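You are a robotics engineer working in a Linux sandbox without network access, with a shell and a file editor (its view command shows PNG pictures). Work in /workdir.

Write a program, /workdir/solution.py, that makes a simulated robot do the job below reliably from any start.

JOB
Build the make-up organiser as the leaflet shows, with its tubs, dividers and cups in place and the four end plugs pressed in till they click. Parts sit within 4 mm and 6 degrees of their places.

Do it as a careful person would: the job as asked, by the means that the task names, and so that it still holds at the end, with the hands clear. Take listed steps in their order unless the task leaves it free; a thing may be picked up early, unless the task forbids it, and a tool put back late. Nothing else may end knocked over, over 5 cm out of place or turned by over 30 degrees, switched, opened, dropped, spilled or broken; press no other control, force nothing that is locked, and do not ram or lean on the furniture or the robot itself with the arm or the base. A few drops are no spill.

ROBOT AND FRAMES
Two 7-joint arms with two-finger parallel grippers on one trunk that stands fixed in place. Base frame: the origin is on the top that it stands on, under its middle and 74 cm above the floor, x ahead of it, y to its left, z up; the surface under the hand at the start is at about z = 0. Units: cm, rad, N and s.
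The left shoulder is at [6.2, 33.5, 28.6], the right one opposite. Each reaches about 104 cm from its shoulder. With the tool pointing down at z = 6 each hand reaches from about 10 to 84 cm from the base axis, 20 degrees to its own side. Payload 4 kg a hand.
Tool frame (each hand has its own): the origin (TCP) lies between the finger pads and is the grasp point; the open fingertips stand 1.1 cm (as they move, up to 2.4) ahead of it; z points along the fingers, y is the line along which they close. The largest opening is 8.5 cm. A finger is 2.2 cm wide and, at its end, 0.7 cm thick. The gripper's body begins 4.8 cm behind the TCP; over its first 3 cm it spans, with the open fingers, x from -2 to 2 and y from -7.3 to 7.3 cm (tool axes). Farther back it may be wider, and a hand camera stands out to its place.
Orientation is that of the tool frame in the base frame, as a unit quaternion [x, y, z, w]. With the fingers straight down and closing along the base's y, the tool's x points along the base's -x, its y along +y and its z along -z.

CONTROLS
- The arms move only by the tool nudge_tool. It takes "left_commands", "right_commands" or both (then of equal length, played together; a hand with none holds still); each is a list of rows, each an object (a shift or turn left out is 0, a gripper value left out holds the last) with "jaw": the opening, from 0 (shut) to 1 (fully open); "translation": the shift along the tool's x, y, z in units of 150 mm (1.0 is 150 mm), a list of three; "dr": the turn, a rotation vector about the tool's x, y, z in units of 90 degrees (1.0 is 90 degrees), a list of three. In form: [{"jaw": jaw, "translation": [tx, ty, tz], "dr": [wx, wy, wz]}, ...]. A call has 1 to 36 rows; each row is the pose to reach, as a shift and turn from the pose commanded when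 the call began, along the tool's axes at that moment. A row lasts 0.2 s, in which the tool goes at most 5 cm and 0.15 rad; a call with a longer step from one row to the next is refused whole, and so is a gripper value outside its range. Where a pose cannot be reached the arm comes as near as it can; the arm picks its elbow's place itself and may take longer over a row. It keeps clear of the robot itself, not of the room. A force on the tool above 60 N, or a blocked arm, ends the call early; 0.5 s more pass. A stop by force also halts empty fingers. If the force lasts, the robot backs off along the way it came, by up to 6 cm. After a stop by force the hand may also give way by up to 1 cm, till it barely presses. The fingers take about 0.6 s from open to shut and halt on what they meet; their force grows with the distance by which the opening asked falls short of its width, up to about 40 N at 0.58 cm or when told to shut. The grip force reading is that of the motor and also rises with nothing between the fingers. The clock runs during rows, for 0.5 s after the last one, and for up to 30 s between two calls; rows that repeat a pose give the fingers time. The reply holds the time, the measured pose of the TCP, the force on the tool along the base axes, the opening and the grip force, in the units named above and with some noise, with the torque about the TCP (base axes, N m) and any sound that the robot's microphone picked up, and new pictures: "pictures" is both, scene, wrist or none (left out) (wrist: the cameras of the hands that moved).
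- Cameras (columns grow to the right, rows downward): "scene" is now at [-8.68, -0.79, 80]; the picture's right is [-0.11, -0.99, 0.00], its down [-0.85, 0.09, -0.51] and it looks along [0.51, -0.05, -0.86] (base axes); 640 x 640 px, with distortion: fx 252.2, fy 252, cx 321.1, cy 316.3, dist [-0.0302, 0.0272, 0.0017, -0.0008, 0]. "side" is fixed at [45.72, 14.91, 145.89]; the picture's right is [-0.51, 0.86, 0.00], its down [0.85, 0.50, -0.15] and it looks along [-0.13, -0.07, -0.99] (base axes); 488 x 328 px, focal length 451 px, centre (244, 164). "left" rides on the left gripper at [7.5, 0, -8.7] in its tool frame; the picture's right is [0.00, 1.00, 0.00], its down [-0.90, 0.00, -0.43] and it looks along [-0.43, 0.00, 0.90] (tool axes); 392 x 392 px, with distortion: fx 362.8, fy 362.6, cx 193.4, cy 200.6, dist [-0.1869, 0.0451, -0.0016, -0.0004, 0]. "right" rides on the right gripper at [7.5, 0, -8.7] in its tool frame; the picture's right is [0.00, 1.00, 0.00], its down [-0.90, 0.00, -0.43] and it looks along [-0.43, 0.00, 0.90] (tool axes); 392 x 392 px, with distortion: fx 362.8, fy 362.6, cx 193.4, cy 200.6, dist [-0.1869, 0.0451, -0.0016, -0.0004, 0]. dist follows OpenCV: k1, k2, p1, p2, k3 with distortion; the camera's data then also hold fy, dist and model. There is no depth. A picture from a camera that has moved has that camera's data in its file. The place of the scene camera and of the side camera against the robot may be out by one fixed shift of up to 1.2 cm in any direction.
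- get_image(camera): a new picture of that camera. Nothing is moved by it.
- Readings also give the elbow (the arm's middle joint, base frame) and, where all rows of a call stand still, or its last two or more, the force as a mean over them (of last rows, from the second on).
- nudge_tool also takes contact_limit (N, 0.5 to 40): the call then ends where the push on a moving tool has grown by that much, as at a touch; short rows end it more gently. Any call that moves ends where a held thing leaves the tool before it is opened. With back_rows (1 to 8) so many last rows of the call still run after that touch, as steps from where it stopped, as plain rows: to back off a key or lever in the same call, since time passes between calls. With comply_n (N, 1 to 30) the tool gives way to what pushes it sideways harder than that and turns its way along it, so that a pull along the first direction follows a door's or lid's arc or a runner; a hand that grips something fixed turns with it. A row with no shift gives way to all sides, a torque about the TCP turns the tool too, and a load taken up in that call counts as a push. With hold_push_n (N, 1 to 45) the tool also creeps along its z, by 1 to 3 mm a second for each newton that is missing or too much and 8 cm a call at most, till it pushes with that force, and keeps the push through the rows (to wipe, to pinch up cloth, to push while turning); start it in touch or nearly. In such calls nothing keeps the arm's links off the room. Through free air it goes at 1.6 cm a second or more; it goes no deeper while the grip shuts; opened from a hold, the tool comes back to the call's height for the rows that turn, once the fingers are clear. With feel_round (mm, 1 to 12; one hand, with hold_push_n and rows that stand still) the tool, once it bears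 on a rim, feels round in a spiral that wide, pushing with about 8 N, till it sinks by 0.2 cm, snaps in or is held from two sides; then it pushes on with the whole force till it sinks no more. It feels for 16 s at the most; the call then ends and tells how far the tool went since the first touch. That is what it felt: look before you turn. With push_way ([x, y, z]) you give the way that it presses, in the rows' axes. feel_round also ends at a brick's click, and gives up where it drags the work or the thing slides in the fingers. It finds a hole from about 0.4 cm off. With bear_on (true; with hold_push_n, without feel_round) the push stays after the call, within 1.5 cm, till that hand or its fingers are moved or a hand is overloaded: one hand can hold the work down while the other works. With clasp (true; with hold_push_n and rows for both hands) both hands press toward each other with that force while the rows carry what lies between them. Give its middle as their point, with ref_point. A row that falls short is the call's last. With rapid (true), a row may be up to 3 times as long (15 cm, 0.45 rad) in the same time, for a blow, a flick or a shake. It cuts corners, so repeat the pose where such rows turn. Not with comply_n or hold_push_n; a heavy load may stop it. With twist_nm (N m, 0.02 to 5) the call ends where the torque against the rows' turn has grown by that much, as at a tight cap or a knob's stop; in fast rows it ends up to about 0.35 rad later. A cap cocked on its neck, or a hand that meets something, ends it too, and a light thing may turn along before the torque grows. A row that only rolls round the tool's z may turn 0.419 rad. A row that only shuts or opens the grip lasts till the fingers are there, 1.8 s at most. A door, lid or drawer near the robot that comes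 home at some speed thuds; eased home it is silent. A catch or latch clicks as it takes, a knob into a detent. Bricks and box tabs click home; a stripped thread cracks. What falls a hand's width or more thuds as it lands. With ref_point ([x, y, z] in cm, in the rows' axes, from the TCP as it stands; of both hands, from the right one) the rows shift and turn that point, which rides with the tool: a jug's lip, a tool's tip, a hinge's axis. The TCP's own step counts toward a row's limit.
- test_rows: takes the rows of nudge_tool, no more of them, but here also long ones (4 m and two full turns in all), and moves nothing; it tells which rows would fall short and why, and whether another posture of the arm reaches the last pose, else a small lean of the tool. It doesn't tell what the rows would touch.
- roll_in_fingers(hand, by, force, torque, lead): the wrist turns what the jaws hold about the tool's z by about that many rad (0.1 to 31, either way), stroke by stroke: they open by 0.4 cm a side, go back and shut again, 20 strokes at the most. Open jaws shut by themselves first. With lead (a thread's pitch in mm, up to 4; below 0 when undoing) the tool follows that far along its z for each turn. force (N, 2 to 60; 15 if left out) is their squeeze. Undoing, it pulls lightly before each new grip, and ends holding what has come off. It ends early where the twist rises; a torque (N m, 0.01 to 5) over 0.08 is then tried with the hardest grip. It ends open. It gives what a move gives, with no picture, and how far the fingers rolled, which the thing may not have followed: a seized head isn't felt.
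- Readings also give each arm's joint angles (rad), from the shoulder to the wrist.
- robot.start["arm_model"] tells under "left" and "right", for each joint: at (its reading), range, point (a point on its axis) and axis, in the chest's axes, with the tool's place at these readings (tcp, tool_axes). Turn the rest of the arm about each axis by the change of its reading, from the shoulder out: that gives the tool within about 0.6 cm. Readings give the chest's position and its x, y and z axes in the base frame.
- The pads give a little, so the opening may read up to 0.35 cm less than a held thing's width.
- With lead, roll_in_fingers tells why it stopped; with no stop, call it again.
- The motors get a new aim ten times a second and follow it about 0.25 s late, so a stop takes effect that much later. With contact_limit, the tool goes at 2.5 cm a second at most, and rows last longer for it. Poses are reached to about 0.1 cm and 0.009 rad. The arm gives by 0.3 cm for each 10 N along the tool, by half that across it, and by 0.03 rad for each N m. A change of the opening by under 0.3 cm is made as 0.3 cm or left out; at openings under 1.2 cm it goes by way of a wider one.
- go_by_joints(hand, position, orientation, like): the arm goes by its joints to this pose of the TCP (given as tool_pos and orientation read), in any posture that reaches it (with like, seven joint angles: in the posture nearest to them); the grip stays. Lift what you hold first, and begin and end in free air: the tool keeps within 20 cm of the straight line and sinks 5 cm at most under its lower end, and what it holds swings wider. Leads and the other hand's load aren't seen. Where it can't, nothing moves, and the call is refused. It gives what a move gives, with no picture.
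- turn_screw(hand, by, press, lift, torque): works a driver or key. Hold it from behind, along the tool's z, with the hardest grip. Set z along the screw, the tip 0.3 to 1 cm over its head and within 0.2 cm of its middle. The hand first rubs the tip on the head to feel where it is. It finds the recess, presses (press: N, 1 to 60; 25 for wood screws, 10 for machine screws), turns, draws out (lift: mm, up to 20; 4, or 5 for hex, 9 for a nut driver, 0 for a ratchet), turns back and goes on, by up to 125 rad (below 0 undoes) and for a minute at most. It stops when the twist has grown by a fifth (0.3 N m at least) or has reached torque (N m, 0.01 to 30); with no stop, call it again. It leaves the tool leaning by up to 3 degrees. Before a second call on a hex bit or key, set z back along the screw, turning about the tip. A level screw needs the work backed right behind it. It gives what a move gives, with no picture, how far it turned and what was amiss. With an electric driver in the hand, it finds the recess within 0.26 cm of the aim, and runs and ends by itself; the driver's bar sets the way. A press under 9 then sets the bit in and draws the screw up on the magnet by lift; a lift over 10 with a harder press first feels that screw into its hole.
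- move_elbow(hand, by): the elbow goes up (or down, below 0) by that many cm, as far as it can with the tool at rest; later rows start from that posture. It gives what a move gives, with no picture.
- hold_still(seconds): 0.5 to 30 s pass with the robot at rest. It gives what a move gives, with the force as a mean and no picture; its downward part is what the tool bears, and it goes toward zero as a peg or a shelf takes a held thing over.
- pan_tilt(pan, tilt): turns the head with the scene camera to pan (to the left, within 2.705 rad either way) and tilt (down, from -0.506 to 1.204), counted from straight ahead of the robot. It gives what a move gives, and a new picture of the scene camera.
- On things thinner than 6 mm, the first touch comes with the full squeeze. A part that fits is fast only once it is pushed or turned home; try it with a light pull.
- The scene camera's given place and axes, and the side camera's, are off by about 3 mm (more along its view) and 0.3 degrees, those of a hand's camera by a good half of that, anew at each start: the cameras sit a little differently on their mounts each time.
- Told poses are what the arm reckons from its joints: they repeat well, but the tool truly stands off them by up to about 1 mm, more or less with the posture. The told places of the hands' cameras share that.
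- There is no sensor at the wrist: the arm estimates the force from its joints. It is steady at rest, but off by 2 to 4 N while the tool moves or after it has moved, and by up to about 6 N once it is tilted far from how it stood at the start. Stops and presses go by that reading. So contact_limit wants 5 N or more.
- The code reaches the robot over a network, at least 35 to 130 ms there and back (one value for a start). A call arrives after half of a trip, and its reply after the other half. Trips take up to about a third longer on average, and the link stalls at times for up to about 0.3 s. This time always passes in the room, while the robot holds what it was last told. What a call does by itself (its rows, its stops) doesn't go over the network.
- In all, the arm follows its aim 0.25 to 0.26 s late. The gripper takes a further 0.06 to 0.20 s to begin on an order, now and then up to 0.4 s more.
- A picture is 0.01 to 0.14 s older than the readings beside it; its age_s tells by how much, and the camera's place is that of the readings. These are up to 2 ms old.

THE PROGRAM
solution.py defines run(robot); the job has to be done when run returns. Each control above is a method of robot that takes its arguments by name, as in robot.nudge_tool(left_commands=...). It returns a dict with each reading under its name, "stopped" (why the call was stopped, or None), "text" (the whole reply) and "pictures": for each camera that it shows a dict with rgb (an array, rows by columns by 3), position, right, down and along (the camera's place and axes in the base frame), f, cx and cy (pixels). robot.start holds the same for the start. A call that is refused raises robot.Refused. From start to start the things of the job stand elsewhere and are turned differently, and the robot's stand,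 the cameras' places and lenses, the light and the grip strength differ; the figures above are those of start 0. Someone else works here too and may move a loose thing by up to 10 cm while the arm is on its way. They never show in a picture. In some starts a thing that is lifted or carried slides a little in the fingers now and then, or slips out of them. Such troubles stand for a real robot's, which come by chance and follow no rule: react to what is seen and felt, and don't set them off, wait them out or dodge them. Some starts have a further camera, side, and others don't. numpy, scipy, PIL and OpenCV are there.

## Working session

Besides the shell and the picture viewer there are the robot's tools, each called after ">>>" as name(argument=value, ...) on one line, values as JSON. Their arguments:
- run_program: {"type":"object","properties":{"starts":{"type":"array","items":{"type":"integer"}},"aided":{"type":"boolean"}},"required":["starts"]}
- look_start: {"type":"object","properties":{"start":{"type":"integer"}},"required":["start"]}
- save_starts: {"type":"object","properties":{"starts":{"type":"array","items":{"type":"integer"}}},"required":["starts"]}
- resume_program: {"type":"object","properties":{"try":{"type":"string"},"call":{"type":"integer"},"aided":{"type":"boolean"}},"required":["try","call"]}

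Start 0 reads:
t: 0.0
left_tool_pos: [45.83, 2.82, 25.15]
left_orientation: [0.0, 1.0, 0.001, 0.0]
left_ft_force: [0.0, 0.0, 0.0]
left_ft_torque: [0.0, 0.0, 0.0]
left_finger_gap: 8.51
left_finger_force: 0.0
left_joint angles: [0.476, 0.517, -0.281, 1.374, 0.145, 1.272, 2.377]
left_elbow: [24.6, 24.09, 65.3]
right_tool_pos: [49.63, -38.31, 32.17]
right_orientation: [0.0, 1.0, 0.0, 0.001]
right_ft_force: [0.0, 0.0, 0.0]
right_ft_torque: [0.0, 0.0, 0.0]
right_finger_gap: 8.51
right_finger_force: 0.1
right_joint angles: [0.641, 0.499, 1.241, 1.463, -0.471, 1.511, -2.553]
right_elbow: [23.08, -21.4, 65.2]
chest position: [0.0, 0.01, 28.58]
chest axes: [[1.0, 0.0004, 0.0], [-0.0004, 1.0, 0.0], [0.0, 0.0, 1.0]]
head pan, tilt: [-0.108, 1.035]
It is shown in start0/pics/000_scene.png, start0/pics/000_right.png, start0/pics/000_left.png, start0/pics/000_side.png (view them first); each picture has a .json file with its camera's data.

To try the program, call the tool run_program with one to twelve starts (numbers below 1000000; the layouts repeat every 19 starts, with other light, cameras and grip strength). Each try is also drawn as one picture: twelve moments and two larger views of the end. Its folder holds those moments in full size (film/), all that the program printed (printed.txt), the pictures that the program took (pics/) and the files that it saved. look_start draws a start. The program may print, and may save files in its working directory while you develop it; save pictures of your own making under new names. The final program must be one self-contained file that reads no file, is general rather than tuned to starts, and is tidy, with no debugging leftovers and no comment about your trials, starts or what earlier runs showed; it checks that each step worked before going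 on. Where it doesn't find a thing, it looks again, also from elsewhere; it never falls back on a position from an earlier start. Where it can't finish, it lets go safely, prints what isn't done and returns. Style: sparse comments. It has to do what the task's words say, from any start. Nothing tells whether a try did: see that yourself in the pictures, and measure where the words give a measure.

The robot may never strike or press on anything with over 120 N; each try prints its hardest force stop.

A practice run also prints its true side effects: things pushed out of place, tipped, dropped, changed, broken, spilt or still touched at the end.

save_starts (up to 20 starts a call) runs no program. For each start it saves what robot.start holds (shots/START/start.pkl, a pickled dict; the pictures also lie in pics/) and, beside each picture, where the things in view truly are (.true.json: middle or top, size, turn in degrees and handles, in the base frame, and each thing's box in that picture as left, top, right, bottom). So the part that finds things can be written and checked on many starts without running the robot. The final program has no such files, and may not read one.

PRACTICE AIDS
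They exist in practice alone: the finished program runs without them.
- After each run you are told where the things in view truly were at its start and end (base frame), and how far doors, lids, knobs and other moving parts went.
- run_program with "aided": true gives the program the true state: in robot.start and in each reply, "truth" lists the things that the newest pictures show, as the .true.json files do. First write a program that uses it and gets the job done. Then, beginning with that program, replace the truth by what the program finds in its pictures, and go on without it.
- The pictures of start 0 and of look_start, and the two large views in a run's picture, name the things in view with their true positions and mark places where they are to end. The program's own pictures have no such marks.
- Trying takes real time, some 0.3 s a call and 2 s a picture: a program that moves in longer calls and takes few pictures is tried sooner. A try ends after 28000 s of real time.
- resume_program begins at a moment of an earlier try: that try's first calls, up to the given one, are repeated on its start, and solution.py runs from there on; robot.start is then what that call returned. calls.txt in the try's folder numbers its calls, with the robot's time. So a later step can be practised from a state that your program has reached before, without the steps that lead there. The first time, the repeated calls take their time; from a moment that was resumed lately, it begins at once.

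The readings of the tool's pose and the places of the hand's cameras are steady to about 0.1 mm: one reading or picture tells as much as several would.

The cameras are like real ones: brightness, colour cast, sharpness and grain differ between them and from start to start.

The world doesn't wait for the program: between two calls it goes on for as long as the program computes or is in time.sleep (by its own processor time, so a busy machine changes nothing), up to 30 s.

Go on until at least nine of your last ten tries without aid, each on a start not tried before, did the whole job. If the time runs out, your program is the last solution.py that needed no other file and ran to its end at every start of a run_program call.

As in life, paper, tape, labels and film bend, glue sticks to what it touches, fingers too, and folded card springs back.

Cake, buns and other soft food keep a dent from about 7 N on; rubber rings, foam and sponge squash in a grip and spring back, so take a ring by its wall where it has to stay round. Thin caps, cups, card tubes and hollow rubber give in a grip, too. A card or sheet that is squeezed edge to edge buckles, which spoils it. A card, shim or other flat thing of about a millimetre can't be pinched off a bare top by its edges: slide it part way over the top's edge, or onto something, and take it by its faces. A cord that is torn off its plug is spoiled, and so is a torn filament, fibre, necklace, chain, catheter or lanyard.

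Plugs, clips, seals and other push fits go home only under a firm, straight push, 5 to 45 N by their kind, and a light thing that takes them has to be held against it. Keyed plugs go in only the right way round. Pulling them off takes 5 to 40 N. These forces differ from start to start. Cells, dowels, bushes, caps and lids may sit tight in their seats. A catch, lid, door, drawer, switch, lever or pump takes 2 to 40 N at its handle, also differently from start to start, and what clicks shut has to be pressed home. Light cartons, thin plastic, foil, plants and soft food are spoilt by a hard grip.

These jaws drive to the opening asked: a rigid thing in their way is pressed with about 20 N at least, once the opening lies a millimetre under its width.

```bash
cd /workdir; ls -laR . | head -50; cat start0/pics/*.json; nproc; free -g; python3 -V; pip list 2>/dev/null
```

```text
.:
total 16
drwxr-xr-x  4 agent agent 4096 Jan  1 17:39 .
drwxr-xr-x 22 root  root  4096 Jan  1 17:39 ..
drwxr-xr-x  2 agent agent 4096 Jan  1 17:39 pics
drwxr-xr-x  3 agent agent 4096 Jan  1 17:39 start0

./pics:
total 8
drwxr-xr-x 2 agent agent 4096 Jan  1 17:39 .
drwxr-xr-x 4 agent agent 4096 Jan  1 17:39 ..

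./start0:
total 12
drwxr-xr-x 3 agent agent 4096 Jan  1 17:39 .
drwxr-xr-x 4 agent agent 4096 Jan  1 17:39 ..
drwxr-xr-x 2 agent agent 4096 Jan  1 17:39 pics

./start0/pics:
total 1280
drwxr-xr-x 2 agent agent   4096 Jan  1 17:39 .
drwxr-xr-x 3 agent agent   4096 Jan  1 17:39 ..
-rw-r--r-- 1 agent agent    268 Jan  1  1970 000_left.json
-rw-r--r-- 1 agent agent 198672 Jan  1  1970 000_left.png
-rw-r--r-- 1 agent agent    265 Jan  1  1970 000_right.json
-rw-r--r-- 1 agent agent 180934 Jan  1  1970 000_right.png
-rw-r--r-- 1 agent agent    274 Jan  1  1970 000_scene.json
-rw-r--r-- 1 agent agent 593427 Jan  1  1970 000_scene.png
-rw-r--r-- 1 agent agent    196 Jan  1  1970 000_side.json
-rw-r--r-- 1 agent agent 305756 Jan  1  1970 000_side.png
{"position": [38.2, 2.77, 33.88], "right": [0.0006, 1.0, 0.0027], "down": [0.9024, -0.0016, 0.431], "along": [0.431, 0.0021, -0.9024], "f": 362.8, "cx": 193.4, "cy": 200.6, "fy": 362.6, "dist": [-0.1869, 0.0451, -0.0016, -0.0004, 0], "model": "radial", "age_s": 0.048}{"position": [42.08, -38.24, 40.91], "right": [-0.0001, 1.0, -0.0], "down": [0.9018, 0.0, 0.4321], "along": [0.4321, 0.0, -0.9018], "f": 362.8, "cx": 193.4, "cy": 200.6, "fy": 362.6, "dist": [-0.1869, 0.0451, -0.0016, -0.0004, 0], "model": "radial", "age_s": 0.023}{"position": [-8.68, -0.79, 80.0], "right": [-0.1075, -0.9942, 0.0], "down": [-0.8545, 0.0924, -0.5112], "along": [0.5082, -0.0549, -0.8595], "f": 252.2, "cx": 321.1, "cy": 316.3, "fy": 252.0, "dist": [-0.0302, 0.0272, 0.0017, -0.0008, 0], "model": "radial", "age_s": 0.031}{"position": [45.72, 14.91, 145.89], "right": [-0.5092, 0.8607, 0.0], "down": [0.8513, 0.5037, -0.1467], "along": [-0.1263, -0.0747, -0.9892], "f": 450.6, "cx": 244.0, "cy": 164.0, "age_s": 0.081}2
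               total        used        free      shared  buff/cache   available
Mem:               3           0           3           0           0           3
Swap:              0           0           0
Python 3.13.15
```

View /workdir/start0/pics/000_scene.png

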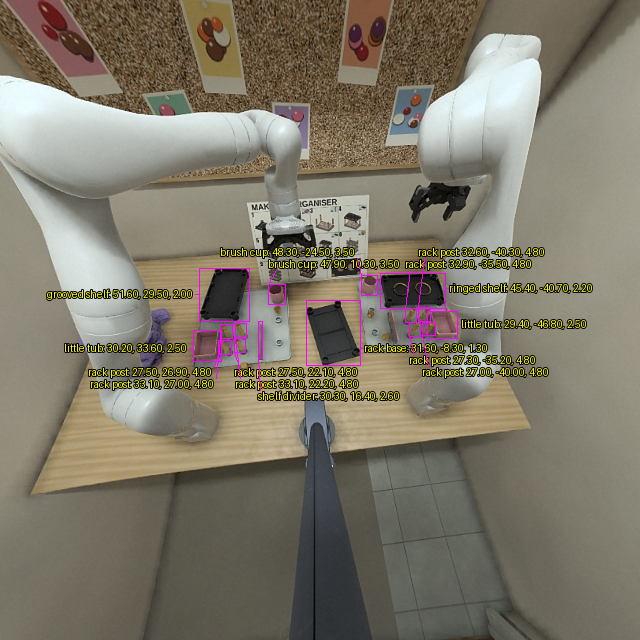

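View /workdir/start0/pics/000_right.png

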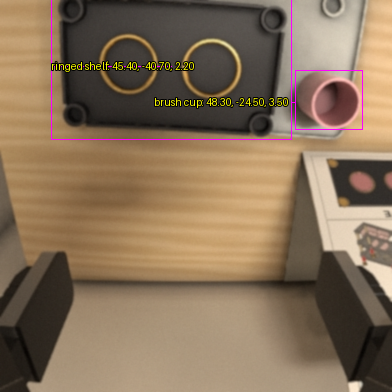

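View /workdir/start0/pics/000_left.png

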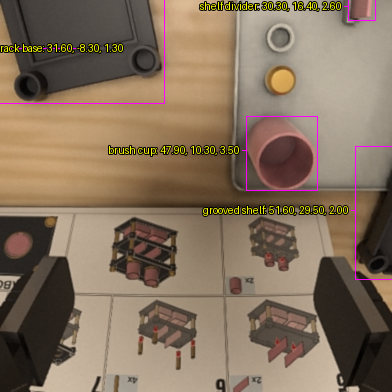

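View /workdir/start0/pics/000_side.png

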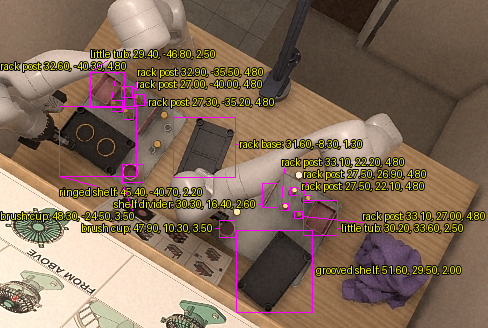

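>>> save_starts(starts=[0,1,2,3,4,5,6,7,8,9,10,11,12,13,14,15,16,17,18])

```text
shots/0: start.pkl, pics/000_scene.true.json, pics/000_right.true.json, pics/000_left.true.json, pics/000_side.true.json
shots/1: start.pkl, pics/000_scene.true.json, pics/000_right.true.json, pics/000_left.true.json, pics/000_side.true.json
shots/2: start.pkl, pics/000_scene.true.json, pics/000_right.true.json, pics/000_left.true.json, pics/000_side.true.json
shots/3: start.pkl, pics/000_scene.true.json, pics/000_right.true.json, pics/000_left.true.json, pics/000_side.true.json
shots/4: start.pkl, pics/000_scene.true.json, pics/000_right.true.json, pics/000_left.true.json, pics/000_side.true.json
shots/5: start.pkl, pics/000_scene.true.json, pics/000_right.true.json, pics/000_left.true.json, pics/000_side.true.json
shots/6: start.pkl, pics/000_scene.true.json, pics/000_right.true.json, pics/000_left.true.json, pics/000_side.true.json
shots/7: start.pkl, pics/000_scene.true.json, pics/000_right.true.json, pics/000_left.true.json, pics/000_side.true.json
shots/8: start.pkl, pics/000_scene.true.json, pics/000_right.true.json, pics/000_left.true.json, pics/000_side.true.json
shots/9: start.pkl, pics/000_scene.true.json, pics/000_right.true.json, pics/000_left.true.json, pics/000_side.true.json
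shots/10: start.pkl, pics/000_scene.true.json, pics/000_right.true.json, pics/000_left.true.json, pics/000_side.true.json
shots/11: start.pkl, pics/000_scene.true.json, pics/000_right.true.json, pics/000_left.true.json, pics/000_side.true.json
shots/12: start.pkl, pics/000_scene.true.json, pics/000_right.true.json, pics/000_left.true.json, pics/000_side.true.json
shots/13: start.pkl, pics/000_scene.true.json, pics/000_right.true.json, pics/000_left.true.json, pics/000_side.true.json
shots/14: start.pkl, pics/000_scene.true.json, pics/000_right.true.json, pics/000_left.true.json, pics/000_side.true.json
shots/15: start.pkl, pics/000_scene.true.json, pics/000_right.true.json, pics/000_left.true.json, pics/000_side.true.json
shots/16: start.pkl, pics/000_scene.true.json, pics/000_right.true.json, pics/000_left.true.json, pics/000_side.true.json
shots/17: start.pkl, pics/000_scene.true.json, pics/000_right.true.json, pics/000_left.true.json, pics/000_side.true.json
shots/18: start.pkl, pics/000_scene.true.json, pics/000_right.true.json, pics/000_left.true.json, pics/000_side.true.json
```

>>> look_start(start=1)

```text
t: 0.0
left_tool_pos: [37.91, 25.95, 34.16]
left_orientation: [0.002, 1.0, 0.002, -0.001]
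left_ft_force: [0.0, 0.0, 0.0]
left_ft_torque: [0.0, 0.0, 0.0]
left_finger_gap: 8.51
left_finger_force: 0.0
left_joint angles: [2.162, -0.583, 1.278, 1.731, 0.557, 1.599, 2.22]
left_elbow: [19.5, 51.21, 64.1]
right_tool_pos: [44.78, -10.55, 30.83]
right_orientation: [0.0, 1.0, 0.0, 0.0]
right_ft_force: [0.0, 0.0, 0.0]
right_ft_torque: [0.0, 0.0, 0.0]
right_finger_gap: 8.51
right_finger_force: 0.1
right_joint angles: [0.148, 0.396, -0.564, 1.422, 0.213, 1.382, 2.426]
right_elbow: [21.81, -31.31, 67.5]
chest position: [0.0, -0.03, 28.58]
chest axes: [[1.0, 0.0, 0.0], [0.0, 1.0, 0.0], [0.0, 0.0, 1.0]]
pictures: runs/002_start1/pics/000_scene.png, runs/002_start1/pics/000_right.png, runs/002_start1/pics/000_left.png, runs/002_start1/pics/000_side.png
```

```bash
cd /workdir; ls -R shots/0 runs; for f in shots/0/pics/*.true.json; do echo $f; cat $f; echo; done; python3 -c "
import pickle
d=pickle.load(open('shots/0/start.pkl','rb'))
for k,v in d.items():
    if k=='pictures':
        for c,p in v.items(): print(c,{a:(b if a!='rgb' else b.shape) for a,b in p.items()})
    else: print(k,repr(v))
"; python3 -c "import cv2,scipy,numpy,PIL;print(cv2.__version__,scipy.__version__,numpy.__version__,PIL.__version__)"; python3 -c "import matplotlib; print(matplotlib.__version__)"; which gcc g++ cc
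```

```text
runs:
002_start1

runs/002_start1:
pics

runs/002_start1/pics:
000_left.json
000_left.png
000_right.json
000_right.png
000_scene.json
000_scene.png
000_side.json
000_side.png

shots/0:
pics
start.pkl

shots/0/pics:
000_left.json
000_left.png
000_left.true.json
000_right.json
000_right.png
000_right.true.json
000_scene.json
000_scene.png
000_scene.true.json
000_side.json
000_side.png
000_side.true.json
shots/0/pics/000_left.true.json
{"time_s": 0.0, "things": [{"name": "rack base", "centre": [31.6, -8.3, 1.3], "size": [22.0, 13.1, 2.6], "yaw": 10.0, "tilt": 0, "foot_top_z": [0.0, 2.6], "box": [-10, -12, 164, 103]}, {"name": "grooved shelf", "centre": [51.6, 29.5, 2.0], "size": [22.0, 13.1, 3.4], "yaw": -8.0, "tilt": 1, "foot_top_z": [0.0, 4.0], "box": [355, 146, 405, 279]}, {"name": "ringed shelf", "centre": [45.4, -40.7, 2.2], "size": [22.0, 13.1, 3.4], "yaw": -94.0, "tilt": 0, "foot_top_z": [0.5, 3.9]}, {"name": "rack post", "centre": [27.5, 22.1, 4.8], "size": [1.6, 1.6, 8.5], "yaw": -90.0, "tilt": 0, "foot_top_z": [0.5, 9.0]}, {"name": "rack post", "centre": [27.5, 26.9, 4.8], "size": [1.6, 1.6, 8.5], "yaw": -90.0, "tilt": 0, "foot_top_z": [0.5, 9.0]}, {"name": "rack post", "centre": [33.1, 22.2, 4.8], "size": [1.6, 1.6, 8.5], "yaw": -90.0, "tilt": 0, "foot_top_z": [0.5, 9.0]}, {"name": "rack post", "centre": [33.1, 27.0, 4.8], "size": [1.6, 1.6, 8.5], "yaw": -90.0, "tilt": 0, "foot_top_z": [0.5, 9.0]}, {"name": "little tub", "centre": [30.2, 33.6, 2.5], "size": [7.2, 9.0, 4.0], "yaw": -90.0, "tilt": 0, "foot_top_z": [0.5, 4.5]}, {"name": "brush cup", "centre": [47.9, 10.3, 3.5], "size": [5.0, 5.0, 6.0], "yaw": -90.0, "tilt": 0, "foot_top_z": [0.5, 6.5], "box": [246, 116, 317, 190]}, {"name": "shelf divider", "centre": [30.3, 16.4, 2.6], "size": [0.4, 12.1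, 4.2], "yaw": -90.0, "tilt": 0, "foot_top_z": [0.5, 4.7], "box": [348, -6, 375, 20]}, {"name": "rack post", "centre": [27.3, -35.2, 4.8], "size": [1.6, 1.6, 8.5], "yaw": -93.0, "tilt": 0, "foot_top_z": [0.5, 9.0]}, {"name": "rack post", "centre": [27.0, -40.0, 4.8], "size": [1.6, 1.6, 8.5], "yaw": -93.0, "tilt": 0, "foot_top_z": [0.5, 9.0]}, {"name": "rack post", "centre": [32.9, -35.5, 4.8], "size": [1.6, 1.6, 8.5], "yaw": -93.0, "tilt": 0, "foot_top_z": [0.5, 9.0]}, {"name": "rack post", "centre": [32.6, -40.3, 4.8], "size": [1.6, 1.6, 8.5], "yaw": -93.0, "tilt": 0, "foot_top_z": [0.5, 9.0]}, {"name": "little tub", "centre": [29.4, -46.8, 2.5], "size": [7.2, 9.0, 4.0], "yaw": -94.0, "tilt": 0, "foot_top_z": [0.5, 4.5]}, {"name": "brush cup", "centre": [48.3, -24.5, 3.5], "size": [5.0, 5.0, 6.0], "yaw": -94.0, "tilt": 0, "foot_top_z": [0.5, 6.5]}]}
shots/0/pics/000_right.true.json
{"time_s": 0.0, "things": [{"name": "rack base", "centre": [31.6, -8.3, 1.3], "size": [22.0, 13.1, 2.6], "yaw": 10.0, "tilt": 0, "foot_top_z": [0.0, 2.6]}, {"name": "grooved shelf", "centre": [51.6, 29.5, 2.0], "size": [22.0, 13.1, 3.4], "yaw": -8.0, "tilt": 1, "foot_top_z": [0.0, 4.0]}, {"name": "ringed shelf", "centre": [45.4, -40.7, 2.2], "size": [22.0, 13.1, 3.4], "yaw": -94.0, "tilt": 0, "foot_top_z": [0.5, 3.9], "box": [51, -7, 291, 139]}, {"name": "rack post", "centre": [27.5, 22.1, 4.8], "size": [1.6, 1.6, 8.5], "yaw": -90.0, "tilt": 0, "foot_top_z": [0.5, 9.0]}, {"name": "rack post", "centre": [27.5, 26.9, 4.8], "size": [1.6, 1.6, 8.5], "yaw": -90.0, "tilt": 0, "foot_top_z": [0.5, 9.0]}, {"name": "rack post", "centre": [33.1, 22.2, 4.8], "size": [1.6, 1.6, 8.5], "yaw": -90.0, "tilt": 0, "foot_top_z": [0.5, 9.0]}, {"name": "rack post", "centre": [33.1, 27.0, 4.8], "size": [1.6, 1.6, 8.5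], "yaw": -90.0, "tilt": 0, "foot_top_z": [0.5, 9.0]}, {"name": "little tub", "centre": [30.2, 33.6, 2.5], "size": [7.2, 9.0, 4.0], "yaw": -90.0, "tilt": 0, "foot_top_z": [0.5, 4.5]}, {"name": "brush cup", "centre": [47.9, 10.3, 3.5], "size": [5.0, 5.0, 6.0], "yaw": -90.0, "tilt": 0, "foot_top_z": [0.5, 6.5]}, {"name": "shelf divider", "centre": [30.3, 16.4, 2.6], "size": [0.4, 12.1, 4.2], "yaw": -90.0, "tilt": 0, "foot_top_z": [0.5, 4.7]}, {"name": "rack post", "centre": [27.3, -35.2, 4.8], "size": [1.6, 1.6, 8.5], "yaw": -93.0, "tilt": 0, "foot_top_z": [0.5, 9.0]}, {"name": "rack post", "centre": [27.0, -40.0, 4.8], "size": [1.6, 1.6, 8.5], "yaw": -93.0, "tilt": 0, "foot_top_z": [0.5, 9.0]}, {"name": "rack post", "centre": [32.9, -35.5, 4.8], "size": [1.6, 1.6, 8.5], "yaw": -93.0, "tilt": 0, "foot_top_z": [0.5, 9.0]}, {"name": "rack post", "centre": [32.6, -40.3, 4.8], "size": [1.6, 1.6, 8.5], "yaw": -93.0, "tilt": 0, "foot_top_z": [0.5, 9.0]}, {"name": "little tub", "centre": [29.4, -46.8, 2.5], "size": [7.2, 9.0, 4.0], "yaw": -94.0, "tilt": 0, "foot_top_z": [0.5, 4.5]}, {"name": "brush cup", "centre": [48.3, -24.5, 3.5], "size": [5.0, 5.0, 6.0], "yaw": -94.0, "tilt": 0, "foot_top_z": [0.5, 6.5], "box": [295, 70, 362, 129]}]}
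shots/0/pics/000_scene.true.json
{"time_s": 0.0, "things": [{"name": "rack base", "centre": [31.6, -8.3, 1.3], "size": [22.0, 13.1, 2.6], "yaw": 10.0, "tilt": 0, "foot_top_z": [0.0, 2.6], "box": [306, 300, 360, 365]}, {"name": "grooved shelf", "centre": [51.6, 29.5, 2.0], "size": [22.0, 13.1, 3.4], "yaw": -8.0, "tilt": 1, "foot_top_z": [0.0, 4.0], "box": [199, 268, 249, 321]}, {"name": "ringed shelf", "centre": [45.4, -40.7, 2.2], "size": [22.0, 13.1, 3.4], "yaw": -94.0, "tilt": 0, "foot_top_z": [0.5, 3.9], "box": [380, 273, 445, 308]}, {"name": "rack post", "centre": [27.5, 22.1, 4.8], "size": [1.6, 1.6, 8.5], "yaw": -90.0, "tilt": 0, "foot_top_z": [0.5, 9.0], "box": [234, 338, 245, 352]}, {"name": "rack post", "centre": [27.5, 26.9, 4.8], "size": [1.6, 1.6, 8.5], "yaw": -90.0, "tilt": 0, "foot_top_z": [0.5, 9.0], "box": [218, 340, 231, 354]}, {"name": "rack post", "centre": [33.1, 22.2, 4.8], "size": [1.6, 1.6, 8.5], "yaw": -90.0, "tilt": 0, "foot_top_z": [0.5, 9.0], "box": [235, 323, 246, 337]}, {"name": "rack post", "centre": [33.1, 27.0, 4.8], "size": [1.6, 1.6, 8.5], "yaw": -90.0, "tilt": 0, "foot_top_z": [0.5, 9.0], "box": [220, 324, 232, 338]}, {"name": "little tub", "centre": [30.2, 33.6, 2.5], "size": [7.2, 9.0, 4.0], "yaw": -90.0, "tilt": 0, "foot_top_z": [0.5, 4.5], "box": [193, 330, 221, 361]}, {"name": "brush cup", "centre": [47.9, 10.3, 3.5], "size": [5.0, 5.0, 6.0], "yaw": -90.0, "tilt": 0, "foot_top_z": [0.5, 6.5], "box": [268, 284, 285, 304]}, {"name": "shelf divider", "centre": [30.3, 16.4, 2.6], "size": [0.4, 12.1, 4.2], "yaw": -90.0, "tilt": 0, "foot_top_z": [0.5, 4.7], "box": [258, 321, 262, 357]}, {"name": "rack post", "centre": [27.3, -35.2, 4.8], "size": [1.6, 1.6, 8.5], "yaw": -93.0, "tilt": 0, "foot_top_z": [0.5, 9.0], "box": [409, 322, 420, 336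]}, {"name": "rack post", "centre": [27.0, -40.0, 4.8], "size": [1.6, 1.6, 8.5], "yaw": -93.0, "tilt": 0, "foot_top_z": [0.5, 9.0], "box": [422, 322, 435, 335]}, {"name": "rack post", "centre": [32.9, -35.5, 4.8], "size": [1.6, 1.6, 8.5], "yaw": -93.0, "tilt": 0, "foot_top_z": [0.5, 9.0], "box": [405, 308, 416, 322]}, {"name": "rack post", "centre": [32.6, -40.3, 4.8], "size": [1.6, 1.6, 8.5], "yaw": -93.0, "tilt": 0, "foot_top_z": [0.5, 9.0], "box": [418, 307, 430, 321]}, {"name": "little tub", "centre": [29.4, -46.8, 2.5], "size": [7.2, 9.0, 4.0], "yaw": -94.0, "tilt": 0, "foot_top_z": [0.5, 4.5], "box": [427, 311, 457, 338]}, {"name": "brush cup", "centre": [48.3, -24.5, 3.5], "size": [5.0, 5.0, 6.0], "yaw": -94.0, "tilt": 0, "foot_top_z": [0.5, 6.5], "box": [361, 275, 377, 295]}]}
shots/0/pics/000_side.true.json
{"time_s": 0.0, "things": [{"name": "rack base", "centre": [31.6, -8.3, 1.3], "size": [22.0, 13.1, 2.6], "yaw": 10.0, "tilt": 0, "foot_top_z": [0.0, 2.6], "box": [173, 117, 235, 177]}, {"name": "grooved shelf", "centre": [51.6, 29.5, 2.0], "size": [22.0, 13.1, 3.4], "yaw": -8.0, "tilt": 1, "foot_top_z": [0.0, 4.0], "box": [236, 230, 312, 312]}, {"name": "ringed shelf", "centre": [45.4, -40.7, 2.2], "size": [22.0, 13.1, 3.4], "yaw": -94.0, "tilt": 0, "foot_top_z": [0.5, 3.9], "box": [59, 106, 136, 176]}, {"name": "rack post", "centre": [27.5, 22.1, 4.8], "size": [1.6, 1.6, 8.5], "yaw": -90.0, "tilt": 0, "foot_top_z": [0.5, 9.0], "box": [290, 187, 297, 195]}, {"name": "rack post", "centre": [27.5, 26.9, 4.8], "size": [1.6, 1.6, 8.5], "yaw": -90.0, "tilt": 0, "foot_top_z": [0.5, 9.0], "box": [303, 195, 311, 202]}, {"name": "rack post", "centre": [33.1, 22.2, 4.8], "size": [1.6, 1.6, 8.5], "yaw": -90.0, "tilt": 0, "foot_top_z": [0.5, 9.0], "box": [281, 203, 288,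 210]}, {"name": "rack post", "centre": [33.1, 27.0, 4.8], "size": [1.6, 1.6, 8.5], "yaw": -90.0, "tilt": 0, "foot_top_z": [0.5, 9.0], "box": [294, 211, 302, 218]}, {"name": "little tub", "centre": [30.2, 33.6, 2.5], "size": [7.2, 9.0, 4.0], "yaw": -90.0, "tilt": 0, "foot_top_z": [0.5, 4.5], "box": [303, 200, 337, 235]}, {"name": "brush cup", "centre": [47.9, 10.3, 3.5], "size": [5.0, 5.0, 6.0], "yaw": -90.0, "tilt": 0, "foot_top_z": [0.5, 6.5], "box": [219, 220, 235, 237]}, {"name": "shelf divider", "centre": [30.3, 16.4, 2.6], "size": [0.4, 12.1, 4.2], "yaw": -90.0, "tilt": 0, "foot_top_z": [0.5, 4.7], "box": [262, 183, 277, 207]}, {"name": "rack post", "centre": [27.3, -35.2, 4.8], "size": [1.6, 1.6, 8.5], "yaw": -93.0, "tilt": 0, "foot_top_z": [0.5, 9.0], "box": [134, 94, 144, 105]}, {"name": "rack post", "centre": [27.0, -40.0, 4.8], "size": [1.6, 1.6, 8.5], "yaw": -93.0, "tilt": 0, "foot_top_z": [0.5, 9.0], "box": [121, 86, 132, 97]}, {"name": "rack post", "centre": [32.9, -35.5, 4.8], "size": [1.6, 1.6, 8.5], "yaw": -93.0, "tilt": 0, "foot_top_z": [0.5, 9.0], "box": [123, 108, 133, 119]}, {"name": "rack post", "centre": [32.6, -40.3, 4.8], "size": [1.6, 1.6, 8.5], "yaw": -93.0, "tilt": 0, "foot_top_z": [0.5, 9.0], "box": [111, 100, 122, 111]}, {"name": "little tub", "centre": [29.4, -46.8, 2.5], "size": [7.2, 9.0, 4.0], "yaw": -94.0, "tilt": 0, "foot_top_z": [0.5, 4.5], "box": [90, 72, 124, 107]}, {"name": "brush cup", "centre": [48.3, -24.5, 3.5], "size": [5.0, 5.0, 6.0], "yaw": -94.0, "tilt": 0, "foot_top_z": [0.5, 6.5], "box": [122, 164, 143, 182]}]}
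stopped None
text 't: 0.0\nleft_tool_pos: [45.83, 2.82, 25.15]\nleft_orientation: [0.0, 1.0, 0.001, 0.0]\nleft_ft_force: [0.0, 0.0, 0.0]\nleft_ft_torque: [0.0, 0.0, 0.0]\nleft_finger_gap: 8.51\nleft_finger_force: 0.0\nleft_joint angles: [0.476, 0.517, -0.281, 1.374, 0.145, 1.272, 2.377]\nleft_elbow: [24.6, 24.09, 65.3]\nright_tool_pos: [49.63, -38.31, 32.17]\nright_orientation: [0.0, 1.0, 0.0, 0.001]\nright_ft_force: [0.0, 0.0, 0.0]\nright_ft_torque: [0.0, 0.0, 0.0]\nright_finger_gap: 8.51\nright_finger_force: 0.1\nright_joint angles: [0.641, 0.499, 1.241, 1.463, -0.471, 1.511, -2.553]\nright_elbow: [23.08, -21.4, 65.2]\nchest position: [0.0, 0.01, 28.58]\nchest axes: [[1.0, 0.0004, 0.0], [-0.0004, 1.0, 0.0], [0.0, 0.0, 1.0]]\nhead pan, tilt: [-0.108, 1.035]'
t 0.0
left_tool_pos [45.83, 2.82, 25.15]
left_orientation [0.0, 1.0, 0.001, 0.0]
left_ft_force [0.0, 0.0, 0.0]
left_ft_torque [0.0, 0.0, 0.0]
left_finger_gap 8.51
left_finger_force 0.0
left_joint angles [0.476, 0.517, -0.281, 1.374, 0.145, 1.272, 2.377]
left_elbow [24.6, 24.09, 65.3]
right_tool_pos [49.63, -38.31, 32.17]
right_orientation [0.0, 1.0, 0.0, 0.001]
right_ft_force [0.0, 0.0, 0.0]
right_ft_torque [0.0, 0.0, 0.0]
right_finger_gap 8.51
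right_finger_force 0.1
right_joint angles [0.641, 0.499, 1.241, 1.463, -0.471, 1.511, -2.553]
right_elbow [23.08, -21.4, 65.2]
chest position [0.0, 0.01, 28.58]
chest axes [[1.0, 0.0004, 0.0], [-0.0004, 1.0, 0.0], [0.0, 0.0, 1.0]]
head pan, tilt [-0.108, 1.035]
scene {'position': array([-8.68, -0.79, 80.  ]), 'right': array([-0.1075, -0.9942,  0.    ]), 'down': array([-0.8545,  0.0924, -0.5112]), 'along': array([ 0.5082, -0.0549, -0.8595]), 'f': 252.2, 'cx': 321.1, 'cy': 316.3, 'fy': 252.0, 'dist': array([-0.0302,  0.0272,  0.0017, -0.0008,  0.    ]), 'model': 'radial', 'age_s': 0.031, 'rgb': (640, 640, 3)}
right {'position': array([ 42.08, -38.24,  40.91]), 'right': array([-1.e-04,  1.e+00, -0.e+00]), 'down': array([0.9018, 0.    , 0.4321]), 'along': array([ 0.4321,  0.    , -0.9018]), 'f': 362.8, 'cx': 193.4, 'cy': 200.6, 'fy': 362.6, 'dist': array([-0.1869,  0.0451, -0.0016, -0.0004,  0.    ]), 'model': 'radial', 'age_s': 0.023, 'rgb': (392, 392, 3)}
left {'position': array([38.2 ,  2.77, 33.88]), 'right': array([6.0e-04, 1.0e+00, 2.7e-03]), 'down': array([ 0.9024, -0.0016,  0.431 ]), 'along': array([ 0.431 ,  0.0021, -0.9024]), 'f': 362.8, 'cx': 193.4, 'cy': 200.6, 'fy': 362.6, 'dist': array([-0.1869,  0.0451, -0.0016, -0.0004,  0.    ]), 'model': 'radial', 'age_s': 0.048, 'rgb': (392, 392, 3)}
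side {'position': array([ 45.72,  14.91, 145.89]), 'right': array([-0.5092,  0.8607,  0.    ]), 'down': array([ 0.8513,  0.5037, -0.1467]), 'along': array([-0.1263, -0.0747, -0.9892]), 'f': 450.6, 'cx': 244.0, 'cy': 164.0, 'age_s': 0.081, 'rgb': (328, 488, 3)}
arm_model {'left': {'at': [0.47578, 0.51644, -0.28135, 1.37288, 0.14539, 1.27322, 2.37661], 'range': [[-3.05433, 3.05433], [-2.19911, 2.19911], [-3.05433, 3.05433], [0.03491, 2.53073], [-3.05433, 3.05433], [-2.04204, 2.04204], [-3.05433, 3.05433]], 'point': [[6.0, 33.0, -12.83], [6.25, 33.48, 0.0], [15.77, 29.29, 18.3], [24.59, 24.05, 36.68], [38.55, 9.79, 30.63], [45.84, 2.77, 27.52], [45.83, 2.78, 10.77]], 'axis': [[0.0, 0.0, -1.0], [0.4581, 0.8889, 0.0], [0.439, -0.2262, 0.8696], [0.6547, 0.7433, -0.1371], [0.6896, -0.6617, -0.2942], [0.6926, 0.7213, 0.0013], [0.0002, 0.0016, -1.0]], 'slides': [False, False, False, False, False, False, False], 'tcp': [45.83, 2.8, -3.43], 'tool_axes': [[-1.0, 0.0002, -0.0002], [0.0002, 1.0, 0.0016], [0.0002, 0.0016, -1.0]]}, 'right': {'at': [0.64141, 0.49882, 1.2418, 1.46171, -0.47072, 1.51111, -2.55307], 'range': [[-3.05433, 3.05433], [-2.19911, 2.19911], [-3.05433, 3.05433], [0.03491, 2.53073], [-3.05433, 3.05433], [-2.04204, 2.04204], [-3.05433, 3.05433]], 'point': [[6.0, -33.0, -12.83], [6.32, -33.43, 0.0], [14.77, -27.92, 18.48], [23.13, -21.42, 36.67], [40.74, -32.48, 35.17], [49.55, -38.33, 34.55], [49.58, -38.33, 17.81]], 'axis': [[0.0, 0.0, 1.0], [-0.5983, 0.8013, 0.0], [-0.3833, -0.2862, -0.8782], [0.4726, 0.7561, -0.4527], [-0.8306, 0.5539, 0.058], [0.5548, 0.832, 0.0001], [-0.0014, 0.0008, 1.0]], 'slides': [False, False, False, False, False, False, False], 'tcp': [49.6, -38.34, 3.6], 'tool_axes': [[-1.0, -0.0004, -0.0013], [-0.0004, 1.0, -0.0008], [0.0014, -0.0008, -1.0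]]}}
4.12.0 1.16.1 2.3.5 12.3.0Traceback (most recent call last):
  File "<string>", line 1, in <module>
    import matplotlib; print(matplotlib.__version__)
    ^^^^^^^^^^^^^^^^^
ModuleNotFoundError: No module named 'matplotlib'
which: no gcc in (/usr/local/sbin:/usr/local/bin:/usr/sbin:/usr/bin:/sbin:/bin)
which: no g++ in (/usr/local/sbin:/usr/local/bin:/usr/sbin:/usr/bin:/sbin:/bin)
which: no cc in (/usr/local/sbin:/usr/local/bin:/usr/sbin:/usr/bin:/sbin:/bin)
```

View /workdir/runs/002_start1/pics/000_scene.png

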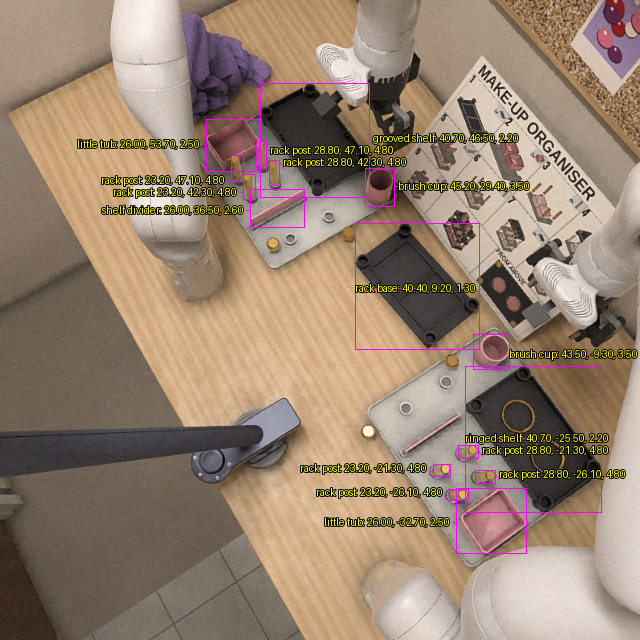

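```bash
cd /workdir; cat > mont.py <<'E'
import sys,cv2,numpy as np
def mont(files,cols,size,out,labels=None):
    ims=[]
    for i,f in enumerate(files):
        im=cv2.imread(f) if isinstance(f,str) else f
        if im is None: im=np.zeros((size,size,3),np.uint8)
        s=size/max(im.shape[:2]); im=cv2.resize(im,None,fx=s,fy=s,interpolation=cv2.INTER_AREA if s<1 else cv2.INTER_CUBIC)
        c=np.zeros((size,size,3),np.uint8); c[:im.shape[0],:im.shape[1]]=im[:size,:size]
        cv2.putText(c,str(labels[i] if labels else (f[-24:] if isinstance(f,str) else i)),(4,16),0,0.5,(0,255,255),1)
        ims.append(c)
    while len(ims)%cols: ims.append(np.zeros_like(ims[0]))
    cv2.imwrite(out,np.vstack([np.hstack(ims[i:i+cols]) for i in range(0,len(ims),cols)]))
if __name__=='__main__':
    mont(sys.argv[4:],int(sys.argv[1]),int(sys.argv[2]),sys.argv[3])
E
mkdir -p v; python3 mont.py 3 640 v/a.png shots/{0,1,2,3,4,5}/pics/000_scene.png;python3 mont.py 3 640 v/b.png shots/{6,7,8,9,10,11}/pics/000_scene.png;python3 mont.py 3 640 v/c.png shots/{12,13,14,15,16,17,18}/pics/000_scene.png
python3 - <<'E'
import pickle,json,numpy as np
for s in range(19):
    d=pickle.load(open(f'shots/{s}/start.pkl','rb'))
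    print(s,d['left_tool_pos'],d['right_tool_pos'],d.get('head pan, tilt'),d['chest position'])
    for c,p in d['pictures'].items(): print('   ',c,p['rgb'].shape,p['position'],p['along'],p['f'],p.get('model'),p.get('dist'))
E
```

```text
0 [45.83, 2.82, 25.15] [49.63, -38.31, 32.17] [-0.108, 1.035] [0.0, 0.01, 28.58]
    scene (640, 640, 3) [-8.68 -0.79 80.  ] [ 0.5082 -0.0549 -0.8595] 252.2 radial [-0.0302  0.0272  0.0017 -0.0008  0.    ]
    right (392, 392, 3) [ 42.08 -38.24  40.91] [ 0.4321  0.     -0.9018] 362.8 radial [-0.1869  0.0451 -0.0016 -0.0004  0.    ]
    left (392, 392, 3) [38.2   2.77 33.88] [ 0.431   0.0021 -0.9024] 362.8 radial [-0.1869  0.0451 -0.0016 -0.0004  0.    ]
    side (328, 488, 3) [ 45.72  14.91 145.89] [-0.1263 -0.0747 -0.9892] 450.6 None None
1 [37.91, 25.95, 34.16] [44.78, -10.55, 30.83] None [0.0, -0.03, 28.58]
    scene (640, 640, 3) [  2.26 -14.29 111.08] [ 0.1629  0.2547 -0.9532] 608.2 radial [-0.0302  0.0272  0.0017 -0.0008  0.    ]
    right (392, 392, 3) [ 37.31 -10.59  39.56] [ 0.4299 -0.0014 -0.9029] 362.8 radial [-0.1869  0.0451 -0.0016 -0.0004  0.    ]
    left (392, 392, 3) [30.46 26.05 42.92] [ 0.4284  0.0019 -0.9036] 362.8 radial [-0.1869  0.0451 -0.0016 -0.0004  0.    ]
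    side (328, 488, 3) [ 45.53  35.32 111.08] [-0.2038 -0.2249 -0.9528] 322.2 None None
2 [39.18, 24.13, 31.24] [45.14, -8.75, 27.32] None [-0.01, -0.02, 28.57]
    scene (640, 640, 3) [-16.84  65.51  99.14] [ 0.3621 -0.453  -0.8147] 615.5 radial [-0.0302  0.0272  0.0017 -0.0008  0.    ]
    right (392, 392, 3) [37.69 -8.8  36.05] [ 0.43   -0.     -0.9029] 362.8 radial [-0.1869  0.0451 -0.0016 -0.0004  0.    ]
    left (392, 392, 3) [31.63 24.23 39.94] [ 4.308e-01  2.000e-04 -9.025e-01] 362.8 radial [-0.1869  0.0451 -0.0016 -0.0004  0.    ]
    side (328, 488, 3) [ -2.7    2.23 120.56] [ 0.1924  0.1144 -0.9746] 391.8 None None
3 [42.59, 17.31, 26.67] [43.79, -14.05, 24.26] [0.021, 1.052] [-0.01, 0.01, 28.58]
    scene (640, 640, 3) [-8.78  0.15 79.86] [ 0.4957  0.0108 -0.8684] 246.5 radial [-0.0302  0.0272  0.0017 -0.0008  0.    ]
    right (392, 392, 3) [ 36.23 -14.06  32.99] [ 0.4308  0.0012 -0.9024] 362.8 radial [-0.1869  0.0451 -0.0016 -0.0004  0.    ]
    left (392, 392, 3) [35.08 17.21 35.41] [ 4.301e-01  9.000e-04 -9.028e-01] 362.8 radial [-0.1869  0.0451 -0.0016 -0.0004  0.    ]
    side (328, 488, 3) [-11.08  65.84  81.3 ] [ 0.3445 -0.5977 -0.7239] 349.1 None None
4 [43.2, 15.7, 29.68] [48.45, -24.62, 26.22] None [0.02, -0.01, 28.6]
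    scene (640, 640, 3) [ -4.19   6.34 113.82] [ 0.2507 -0.0586 -0.9663] 590.9 radial [-0.0302  0.0272  0.0017 -0.0008  0.    ]
    right (392, 392, 3) [ 40.97 -24.58  34.93] [ 4.317e-01  6.000e-04 -9.020e-01] 362.8 radial [-0.1869  0.0451 -0.0016 -0.0004  0.    ]
    left (392, 392, 3) [35.61 15.69 38.44] [ 4.303e-01 -3.000e-04 -9.027e-01] 362.8 radial [-0.1869  0.0451 -0.0016 -0.0004  0.    ]
    side (328, 488, 3) [ 36.04  40.71 147.06] [-0.1047 -0.2442 -0.964 ] 442.7 None None
5 [47.95, 25.54, 28.1] [43.17, -15.83, 28.93] None [-0.01, 0.01, 28.59]
    scene (640, 640, 3) [  4.08  19.4  115.74] [ 0.2837 -0.1752 -0.9428] 586.9 radial [-0.0302  0.0272  0.0017 -0.0008  0.    ]
    right (392, 392, 3) [ 35.67 -15.89  37.65] [ 0.4328 -0.0011 -0.9015] 362.8 radial [-0.1869  0.0451 -0.0016 -0.0004  0.    ]
    left (392, 392, 3) [40.53 25.59 36.84] [ 0.4306  0.0014 -0.9025] 362.8 radial [-0.1869  0.0451 -0.0016 -0.0004  0.    ]
    side (328, 488, 3) [ 44.15 -38.84 148.9 ] [-0.0403  0.2569 -0.9656] 365.0 None None
6 [40.88, 21.09, 31.87] [44.95, -9.6, 25.1] [0.096, 1.045] [0.01, 0.0, 28.57]
    scene (640, 640, 3) [-8.76  0.7  79.91] [ 0.4989  0.0486 -0.8653] 297.9 radial [-0.0302  0.0272  0.0017 -0.0008  0.    ]
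    right (392, 392, 3) [37.46 -9.68 33.83] [ 4.306e-01  3.000e-04 -9.025e-01] 362.8 radial [-0.1869  0.0451 -0.0016 -0.0004  0.    ]
    left (392, 392, 3) [33.45 21.08 40.6 ] [ 4.310e-01 -1.000e-04 -9.024e-01] 362.8 radial [-0.1869  0.0451 -0.0016 -0.0004  0.    ]
    side (328, 488, 3) [-11.94  67.4   90.55] [ 0.308  -0.5426 -0.7815] 342.1 None None
7 [48.51, 38.69, 29.35] [44.91, -9.69, 24.24] [0.145, 0.967] [-0.0, -0.01, 28.59]
    scene (640, 640, 3) [-8.24  1.14 80.51] [ 0.5619  0.0824 -0.8231] 255.2 radial [-0.0302  0.0272  0.0017 -0.0008  0.    ]
    right (392, 392, 3) [37.36 -9.71 32.96] [ 4.298e-01 -6.000e-04 -9.029e-01] 362.8 radial [-0.1869  0.0451 -0.0016 -0.0004  0.    ]
    left (392, 392, 3) [41.01 38.53 38.07] [ 4.306e-01 -7.000e-04 -9.026e-01] 362.8 radial [-0.1869  0.0451 -0.0016 -0.0004  0.    ]
    side (328, 488, 3) [-17.46  64.93  89.06] [ 0.4405 -0.4906 -0.7518] 389.4 None None
8 [54.08, 6.05, 32.55] [48.98, -35.56, 29.52] None [-0.01, -0.01, 28.59]
    scene (640, 640, 3) [-20.75  42.7   97.5 ] [ 0.3944 -0.4264 -0.814 ] 606.5 radial [-0.0302  0.0272  0.0017 -0.0008  0.    ]
    right (392, 392, 3) [ 41.43 -35.53  38.25] [ 0.4325 -0.0018 -0.9017] 362.8 radial [-0.1869  0.0451 -0.0016 -0.0004  0.    ]
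    left (392, 392, 3) [46.53  5.97 41.28] [ 4.317e-01  3.000e-04 -9.020e-01] 362.8 radial [-0.1869  0.0451 -0.0016 -0.0004  0.    ]
    side (328, 488, 3) [ 38.33 -16.54 122.3 ] [-0.1301  0.0874 -0.9876] 269.3 None None
9 [49.2, 23.24, 27.1] [43.54, -14.68, 29.94] None [-0.01, 0.0, 28.58]
    scene (640, 640, 3) [-27.37  58.32  84.78] [ 0.4851 -0.4981 -0.7187] 649.7 radial [-0.0302  0.0272  0.0017 -0.0008  0.    ]
    right (392, 392, 3) [ 36.   -14.7   38.69] [ 0.4275  0.0041 -0.904 ] 362.8 radial [-0.1869  0.0451 -0.0016 -0.0004  0.    ]
    left (392, 392, 3) [41.61 23.14 35.83] [ 0.4311  0.0011 -0.9023] 362.8 radial [-0.1869  0.0451 -0.0016 -0.0004  0.    ]
    side (328, 488, 3) [-11.98   7.16 111.68] [ 0.3664  0.0033 -0.9304] 450.6 None None
10 [49.15, 23.25, 27.96] [43.39, -15.11, 25.16] None [-0.01, 0.02, 28.6]
    scene (640, 640, 3) [-33.64  61.6  129.41] [ 0.4093 -0.3881 -0.8258] 787.3 radial [-0.0302  0.0272  0.0017 -0.0008  0.    ]
    right (392, 392, 3) [ 35.84 -15.03  33.88] [ 0.4303 -0.001  -0.9027] 362.8 radial [-0.1869  0.0451 -0.0016 -0.0004  0.    ]
    left (392, 392, 3) [41.56 23.17 36.71] [ 4.306e-01 -5.000e-04 -9.025e-01] 362.8 radial [-0.1869  0.0451 -0.0016 -0.0004  0.    ]
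    side (328, 488, 3) [-17.9  -40.27 101.33] [ 0.4159  0.3878 -0.8226] 398.1 None None
11 [43.2, 15.82, 29.69] [44.33, -31.44, 29.17] None [0.01, 0.01, 28.57]
    scene (640, 640, 3) [-17.76   0.46 148.82] [ 0.2801 -0.0143 -0.9599] 796.7 radial [-0.0302  0.0272  0.0017 -0.0008  0.    ]
    right (392, 392, 3) [ 36.87 -31.46  37.92] [ 4.290e-01  7.000e-04 -9.033e-01] 362.8 radial [-0.1869  0.0451 -0.0016 -0.0004  0.    ]
    left (392, 392, 3) [35.78 15.89 38.4 ] [ 4.301e-01  9.000e-04 -9.028e-01] 362.8 radial [-0.1869  0.0451 -0.0016 -0.0004  0.    ]
    side (328, 488, 3) [ 37.61  -4.63 120.21] [-0.1271  0.029  -0.9915] 331.1 None None
12 [45.95, 29.0, 33.4] [44.04, -13.24, 26.85] None [-0.01, 0.03, 28.58]
    scene (640, 640, 3) [-6.3  70.37 91.48] [ 0.3061 -0.5549 -0.7735] 636.4 radial [-0.0302  0.0272  0.0017 -0.0008  0.    ]
    right (392, 392, 3) [ 36.57 -13.17  35.57] [ 0.4324  0.0015 -0.9017] 362.8 radial [-0.1869  0.0451 -0.0016 -0.0004  0.    ]
    left (392, 392, 3) [38.33 29.05 42.14] [ 0.432   0.0018 -0.9019] 362.8 radial [-0.1869  0.0451 -0.0016 -0.0004  0.    ]
    side (328, 488, 3) [  0.78 -19.22 116.33] [ 0.1423  0.2614 -0.9547] 356.7 None None
13 [48.07, 25.39, 29.29] [45.04, -8.95, 26.19] [0.089, 1.126] [-0.01, 0.01, 28.59]
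    scene (640, 640, 3) [-9.38  0.59 79.35] [ 0.4283  0.0384 -0.9028] 305.4 radial [-0.0302  0.0272  0.0017 -0.0008  0.    ]
    right (392, 392, 3) [37.49 -8.94 34.94] [ 0.432   0.0013 -0.9019] 362.8 radial [-0.1869  0.0451 -0.0016 -0.0004  0.    ]
    left (392, 392, 3) [40.5  25.31 38.01] [ 4.315e-01  7.000e-04 -9.021e-01] 362.8 radial [-0.1869  0.0451 -0.0016 -0.0004  0.    ]
    side (328, 488, 3) [ 20.93  10.57 118.72] [ 0.0488 -0.0525 -0.9974] 425.4 None None
14 [40.61, 21.6, 33.8] [43.03, -16.21, 27.24] None [-0.02, -0.0, 28.57]
    scene (640, 640, 3) [-15.42  69.84  76.72] [ 0.4466 -0.592  -0.6708] 619.2 radial [-0.0302  0.0272  0.0017 -0.0008  0.    ]
    right (392, 392, 3) [ 35.49 -16.17  35.99] [ 4.304e-01  7.000e-04 -9.027e-01] 362.8 radial [-0.1869  0.0451 -0.0016 -0.0004  0.    ]
    left (392, 392, 3) [33.03 21.47 42.52] [ 0.4315  0.0011 -0.9021] 362.8 radial [-0.1869  0.0451 -0.0016 -0.0004  0.    ]
    side (328, 488, 3) [  5.55   0.24 113.61] [ 0.225   0.0532 -0.9729] 447.3 None None
15 [46.66, 27.86, 31.19] [36.78, -8.34, 33.36] [0.162, 1.103] [0.01, -0.0, 28.6]
    scene (640, 640, 3) [-9.26  1.11 79.5 ] [ 0.4447  0.0732 -0.8927] 247.0 radial [-0.0302  0.0272  0.0017 -0.0008  0.    ]
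    right (392, 392, 3) [29.3  -8.34 42.09] [ 0.4313  0.0022 -0.9022] 362.8 radial [-0.1869  0.0451 -0.0016 -0.0004  0.    ]
    left (392, 392, 3) [39.13 27.95 39.94] [ 0.4303  0.002  -0.9027] 362.8 radial [-0.1869  0.0451 -0.0016 -0.0004  0.    ]
    side (328, 488, 3) [-17.78  73.07  84.58] [ 0.4011 -0.5637 -0.7221] 367.3 None None
16 [44.45, 11.58, 23.92] [56.11, -44.89, 25.32] None [0.01, -0.01, 28.58]
    scene (640, 640, 3) [  7.76  -1.29 117.85] [ 0.2048  0.0205 -0.9786] 626.0 radial [-0.0302  0.0272  0.0017 -0.0008  0.    ]
    right (392, 392, 3) [ 48.59 -44.86  34.05] [ 4.300e-01 -3.000e-04 -9.029e-01] 362.8 radial [-0.1869  0.0451 -0.0016 -0.0004  0.    ]
    left (392, 392, 3) [36.87 11.55 32.66] [ 4.292e-01 -5.000e-04 -9.032e-01] 362.8 radial [-0.1869  0.0451 -0.0016 -0.0004  0.    ]
    side (328, 488, 3) [ 54.09  33.75 148.63] [-0.1616 -0.2278 -0.9602] 450.6 None None
17 [44.87, 30.69, 31.62] [45.05, -9.37, 29.05] None [0.01, 0.0, 28.59]
    scene (640, 640, 3) [  2.73 -16.19 112.45] [ 0.1579  0.2513 -0.9549] 616.8 radial [-0.0302  0.0272  0.0017 -0.0008  0.    ]
    right (392, 392, 3) [37.51 -9.42 37.76] [ 0.4297  0.0022 -0.903 ] 362.8 radial [-0.1869  0.0451 -0.0016 -0.0004  0.    ]
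    left (392, 392, 3) [37.47 30.64 40.36] [ 0.43    0.0017 -0.9029] 362.8 radial [-0.1869  0.0451 -0.0016 -0.0004  0.    ]
    side (328, 488, 3) [ 46.33  61.31 144.85] [-0.1773 -0.308  -0.9347] 409.6 None None
18 [46.37, 28.33, 31.45] [36.31, -9.91, 34.77] None [-0.01, 0.0, 28.59]
    scene (640, 640, 3) [ -7.21  52.94 101.95] [ 0.2706 -0.4225 -0.865 ] 637.6 radial [-0.0302  0.0272  0.0017 -0.0008  0.    ]
    right (392, 392, 3) [28.8  -9.97 43.48] [ 4.331e-01 -2.000e-04 -9.014e-01] 362.8 radial [-0.1869  0.0451 -0.0016 -0.0004  0.    ]
    left (392, 392, 3) [38.95 28.37 40.17] [ 4.308e-01 -3.000e-04 -9.025e-01] 362.8 radial [-0.1869  0.0451 -0.0016 -0.0004  0.    ]
    side (328, 488, 3) [ -9.64  -6.69 114.23] [ 0.3019  0.1444 -0.9423] 388.7 None None
```

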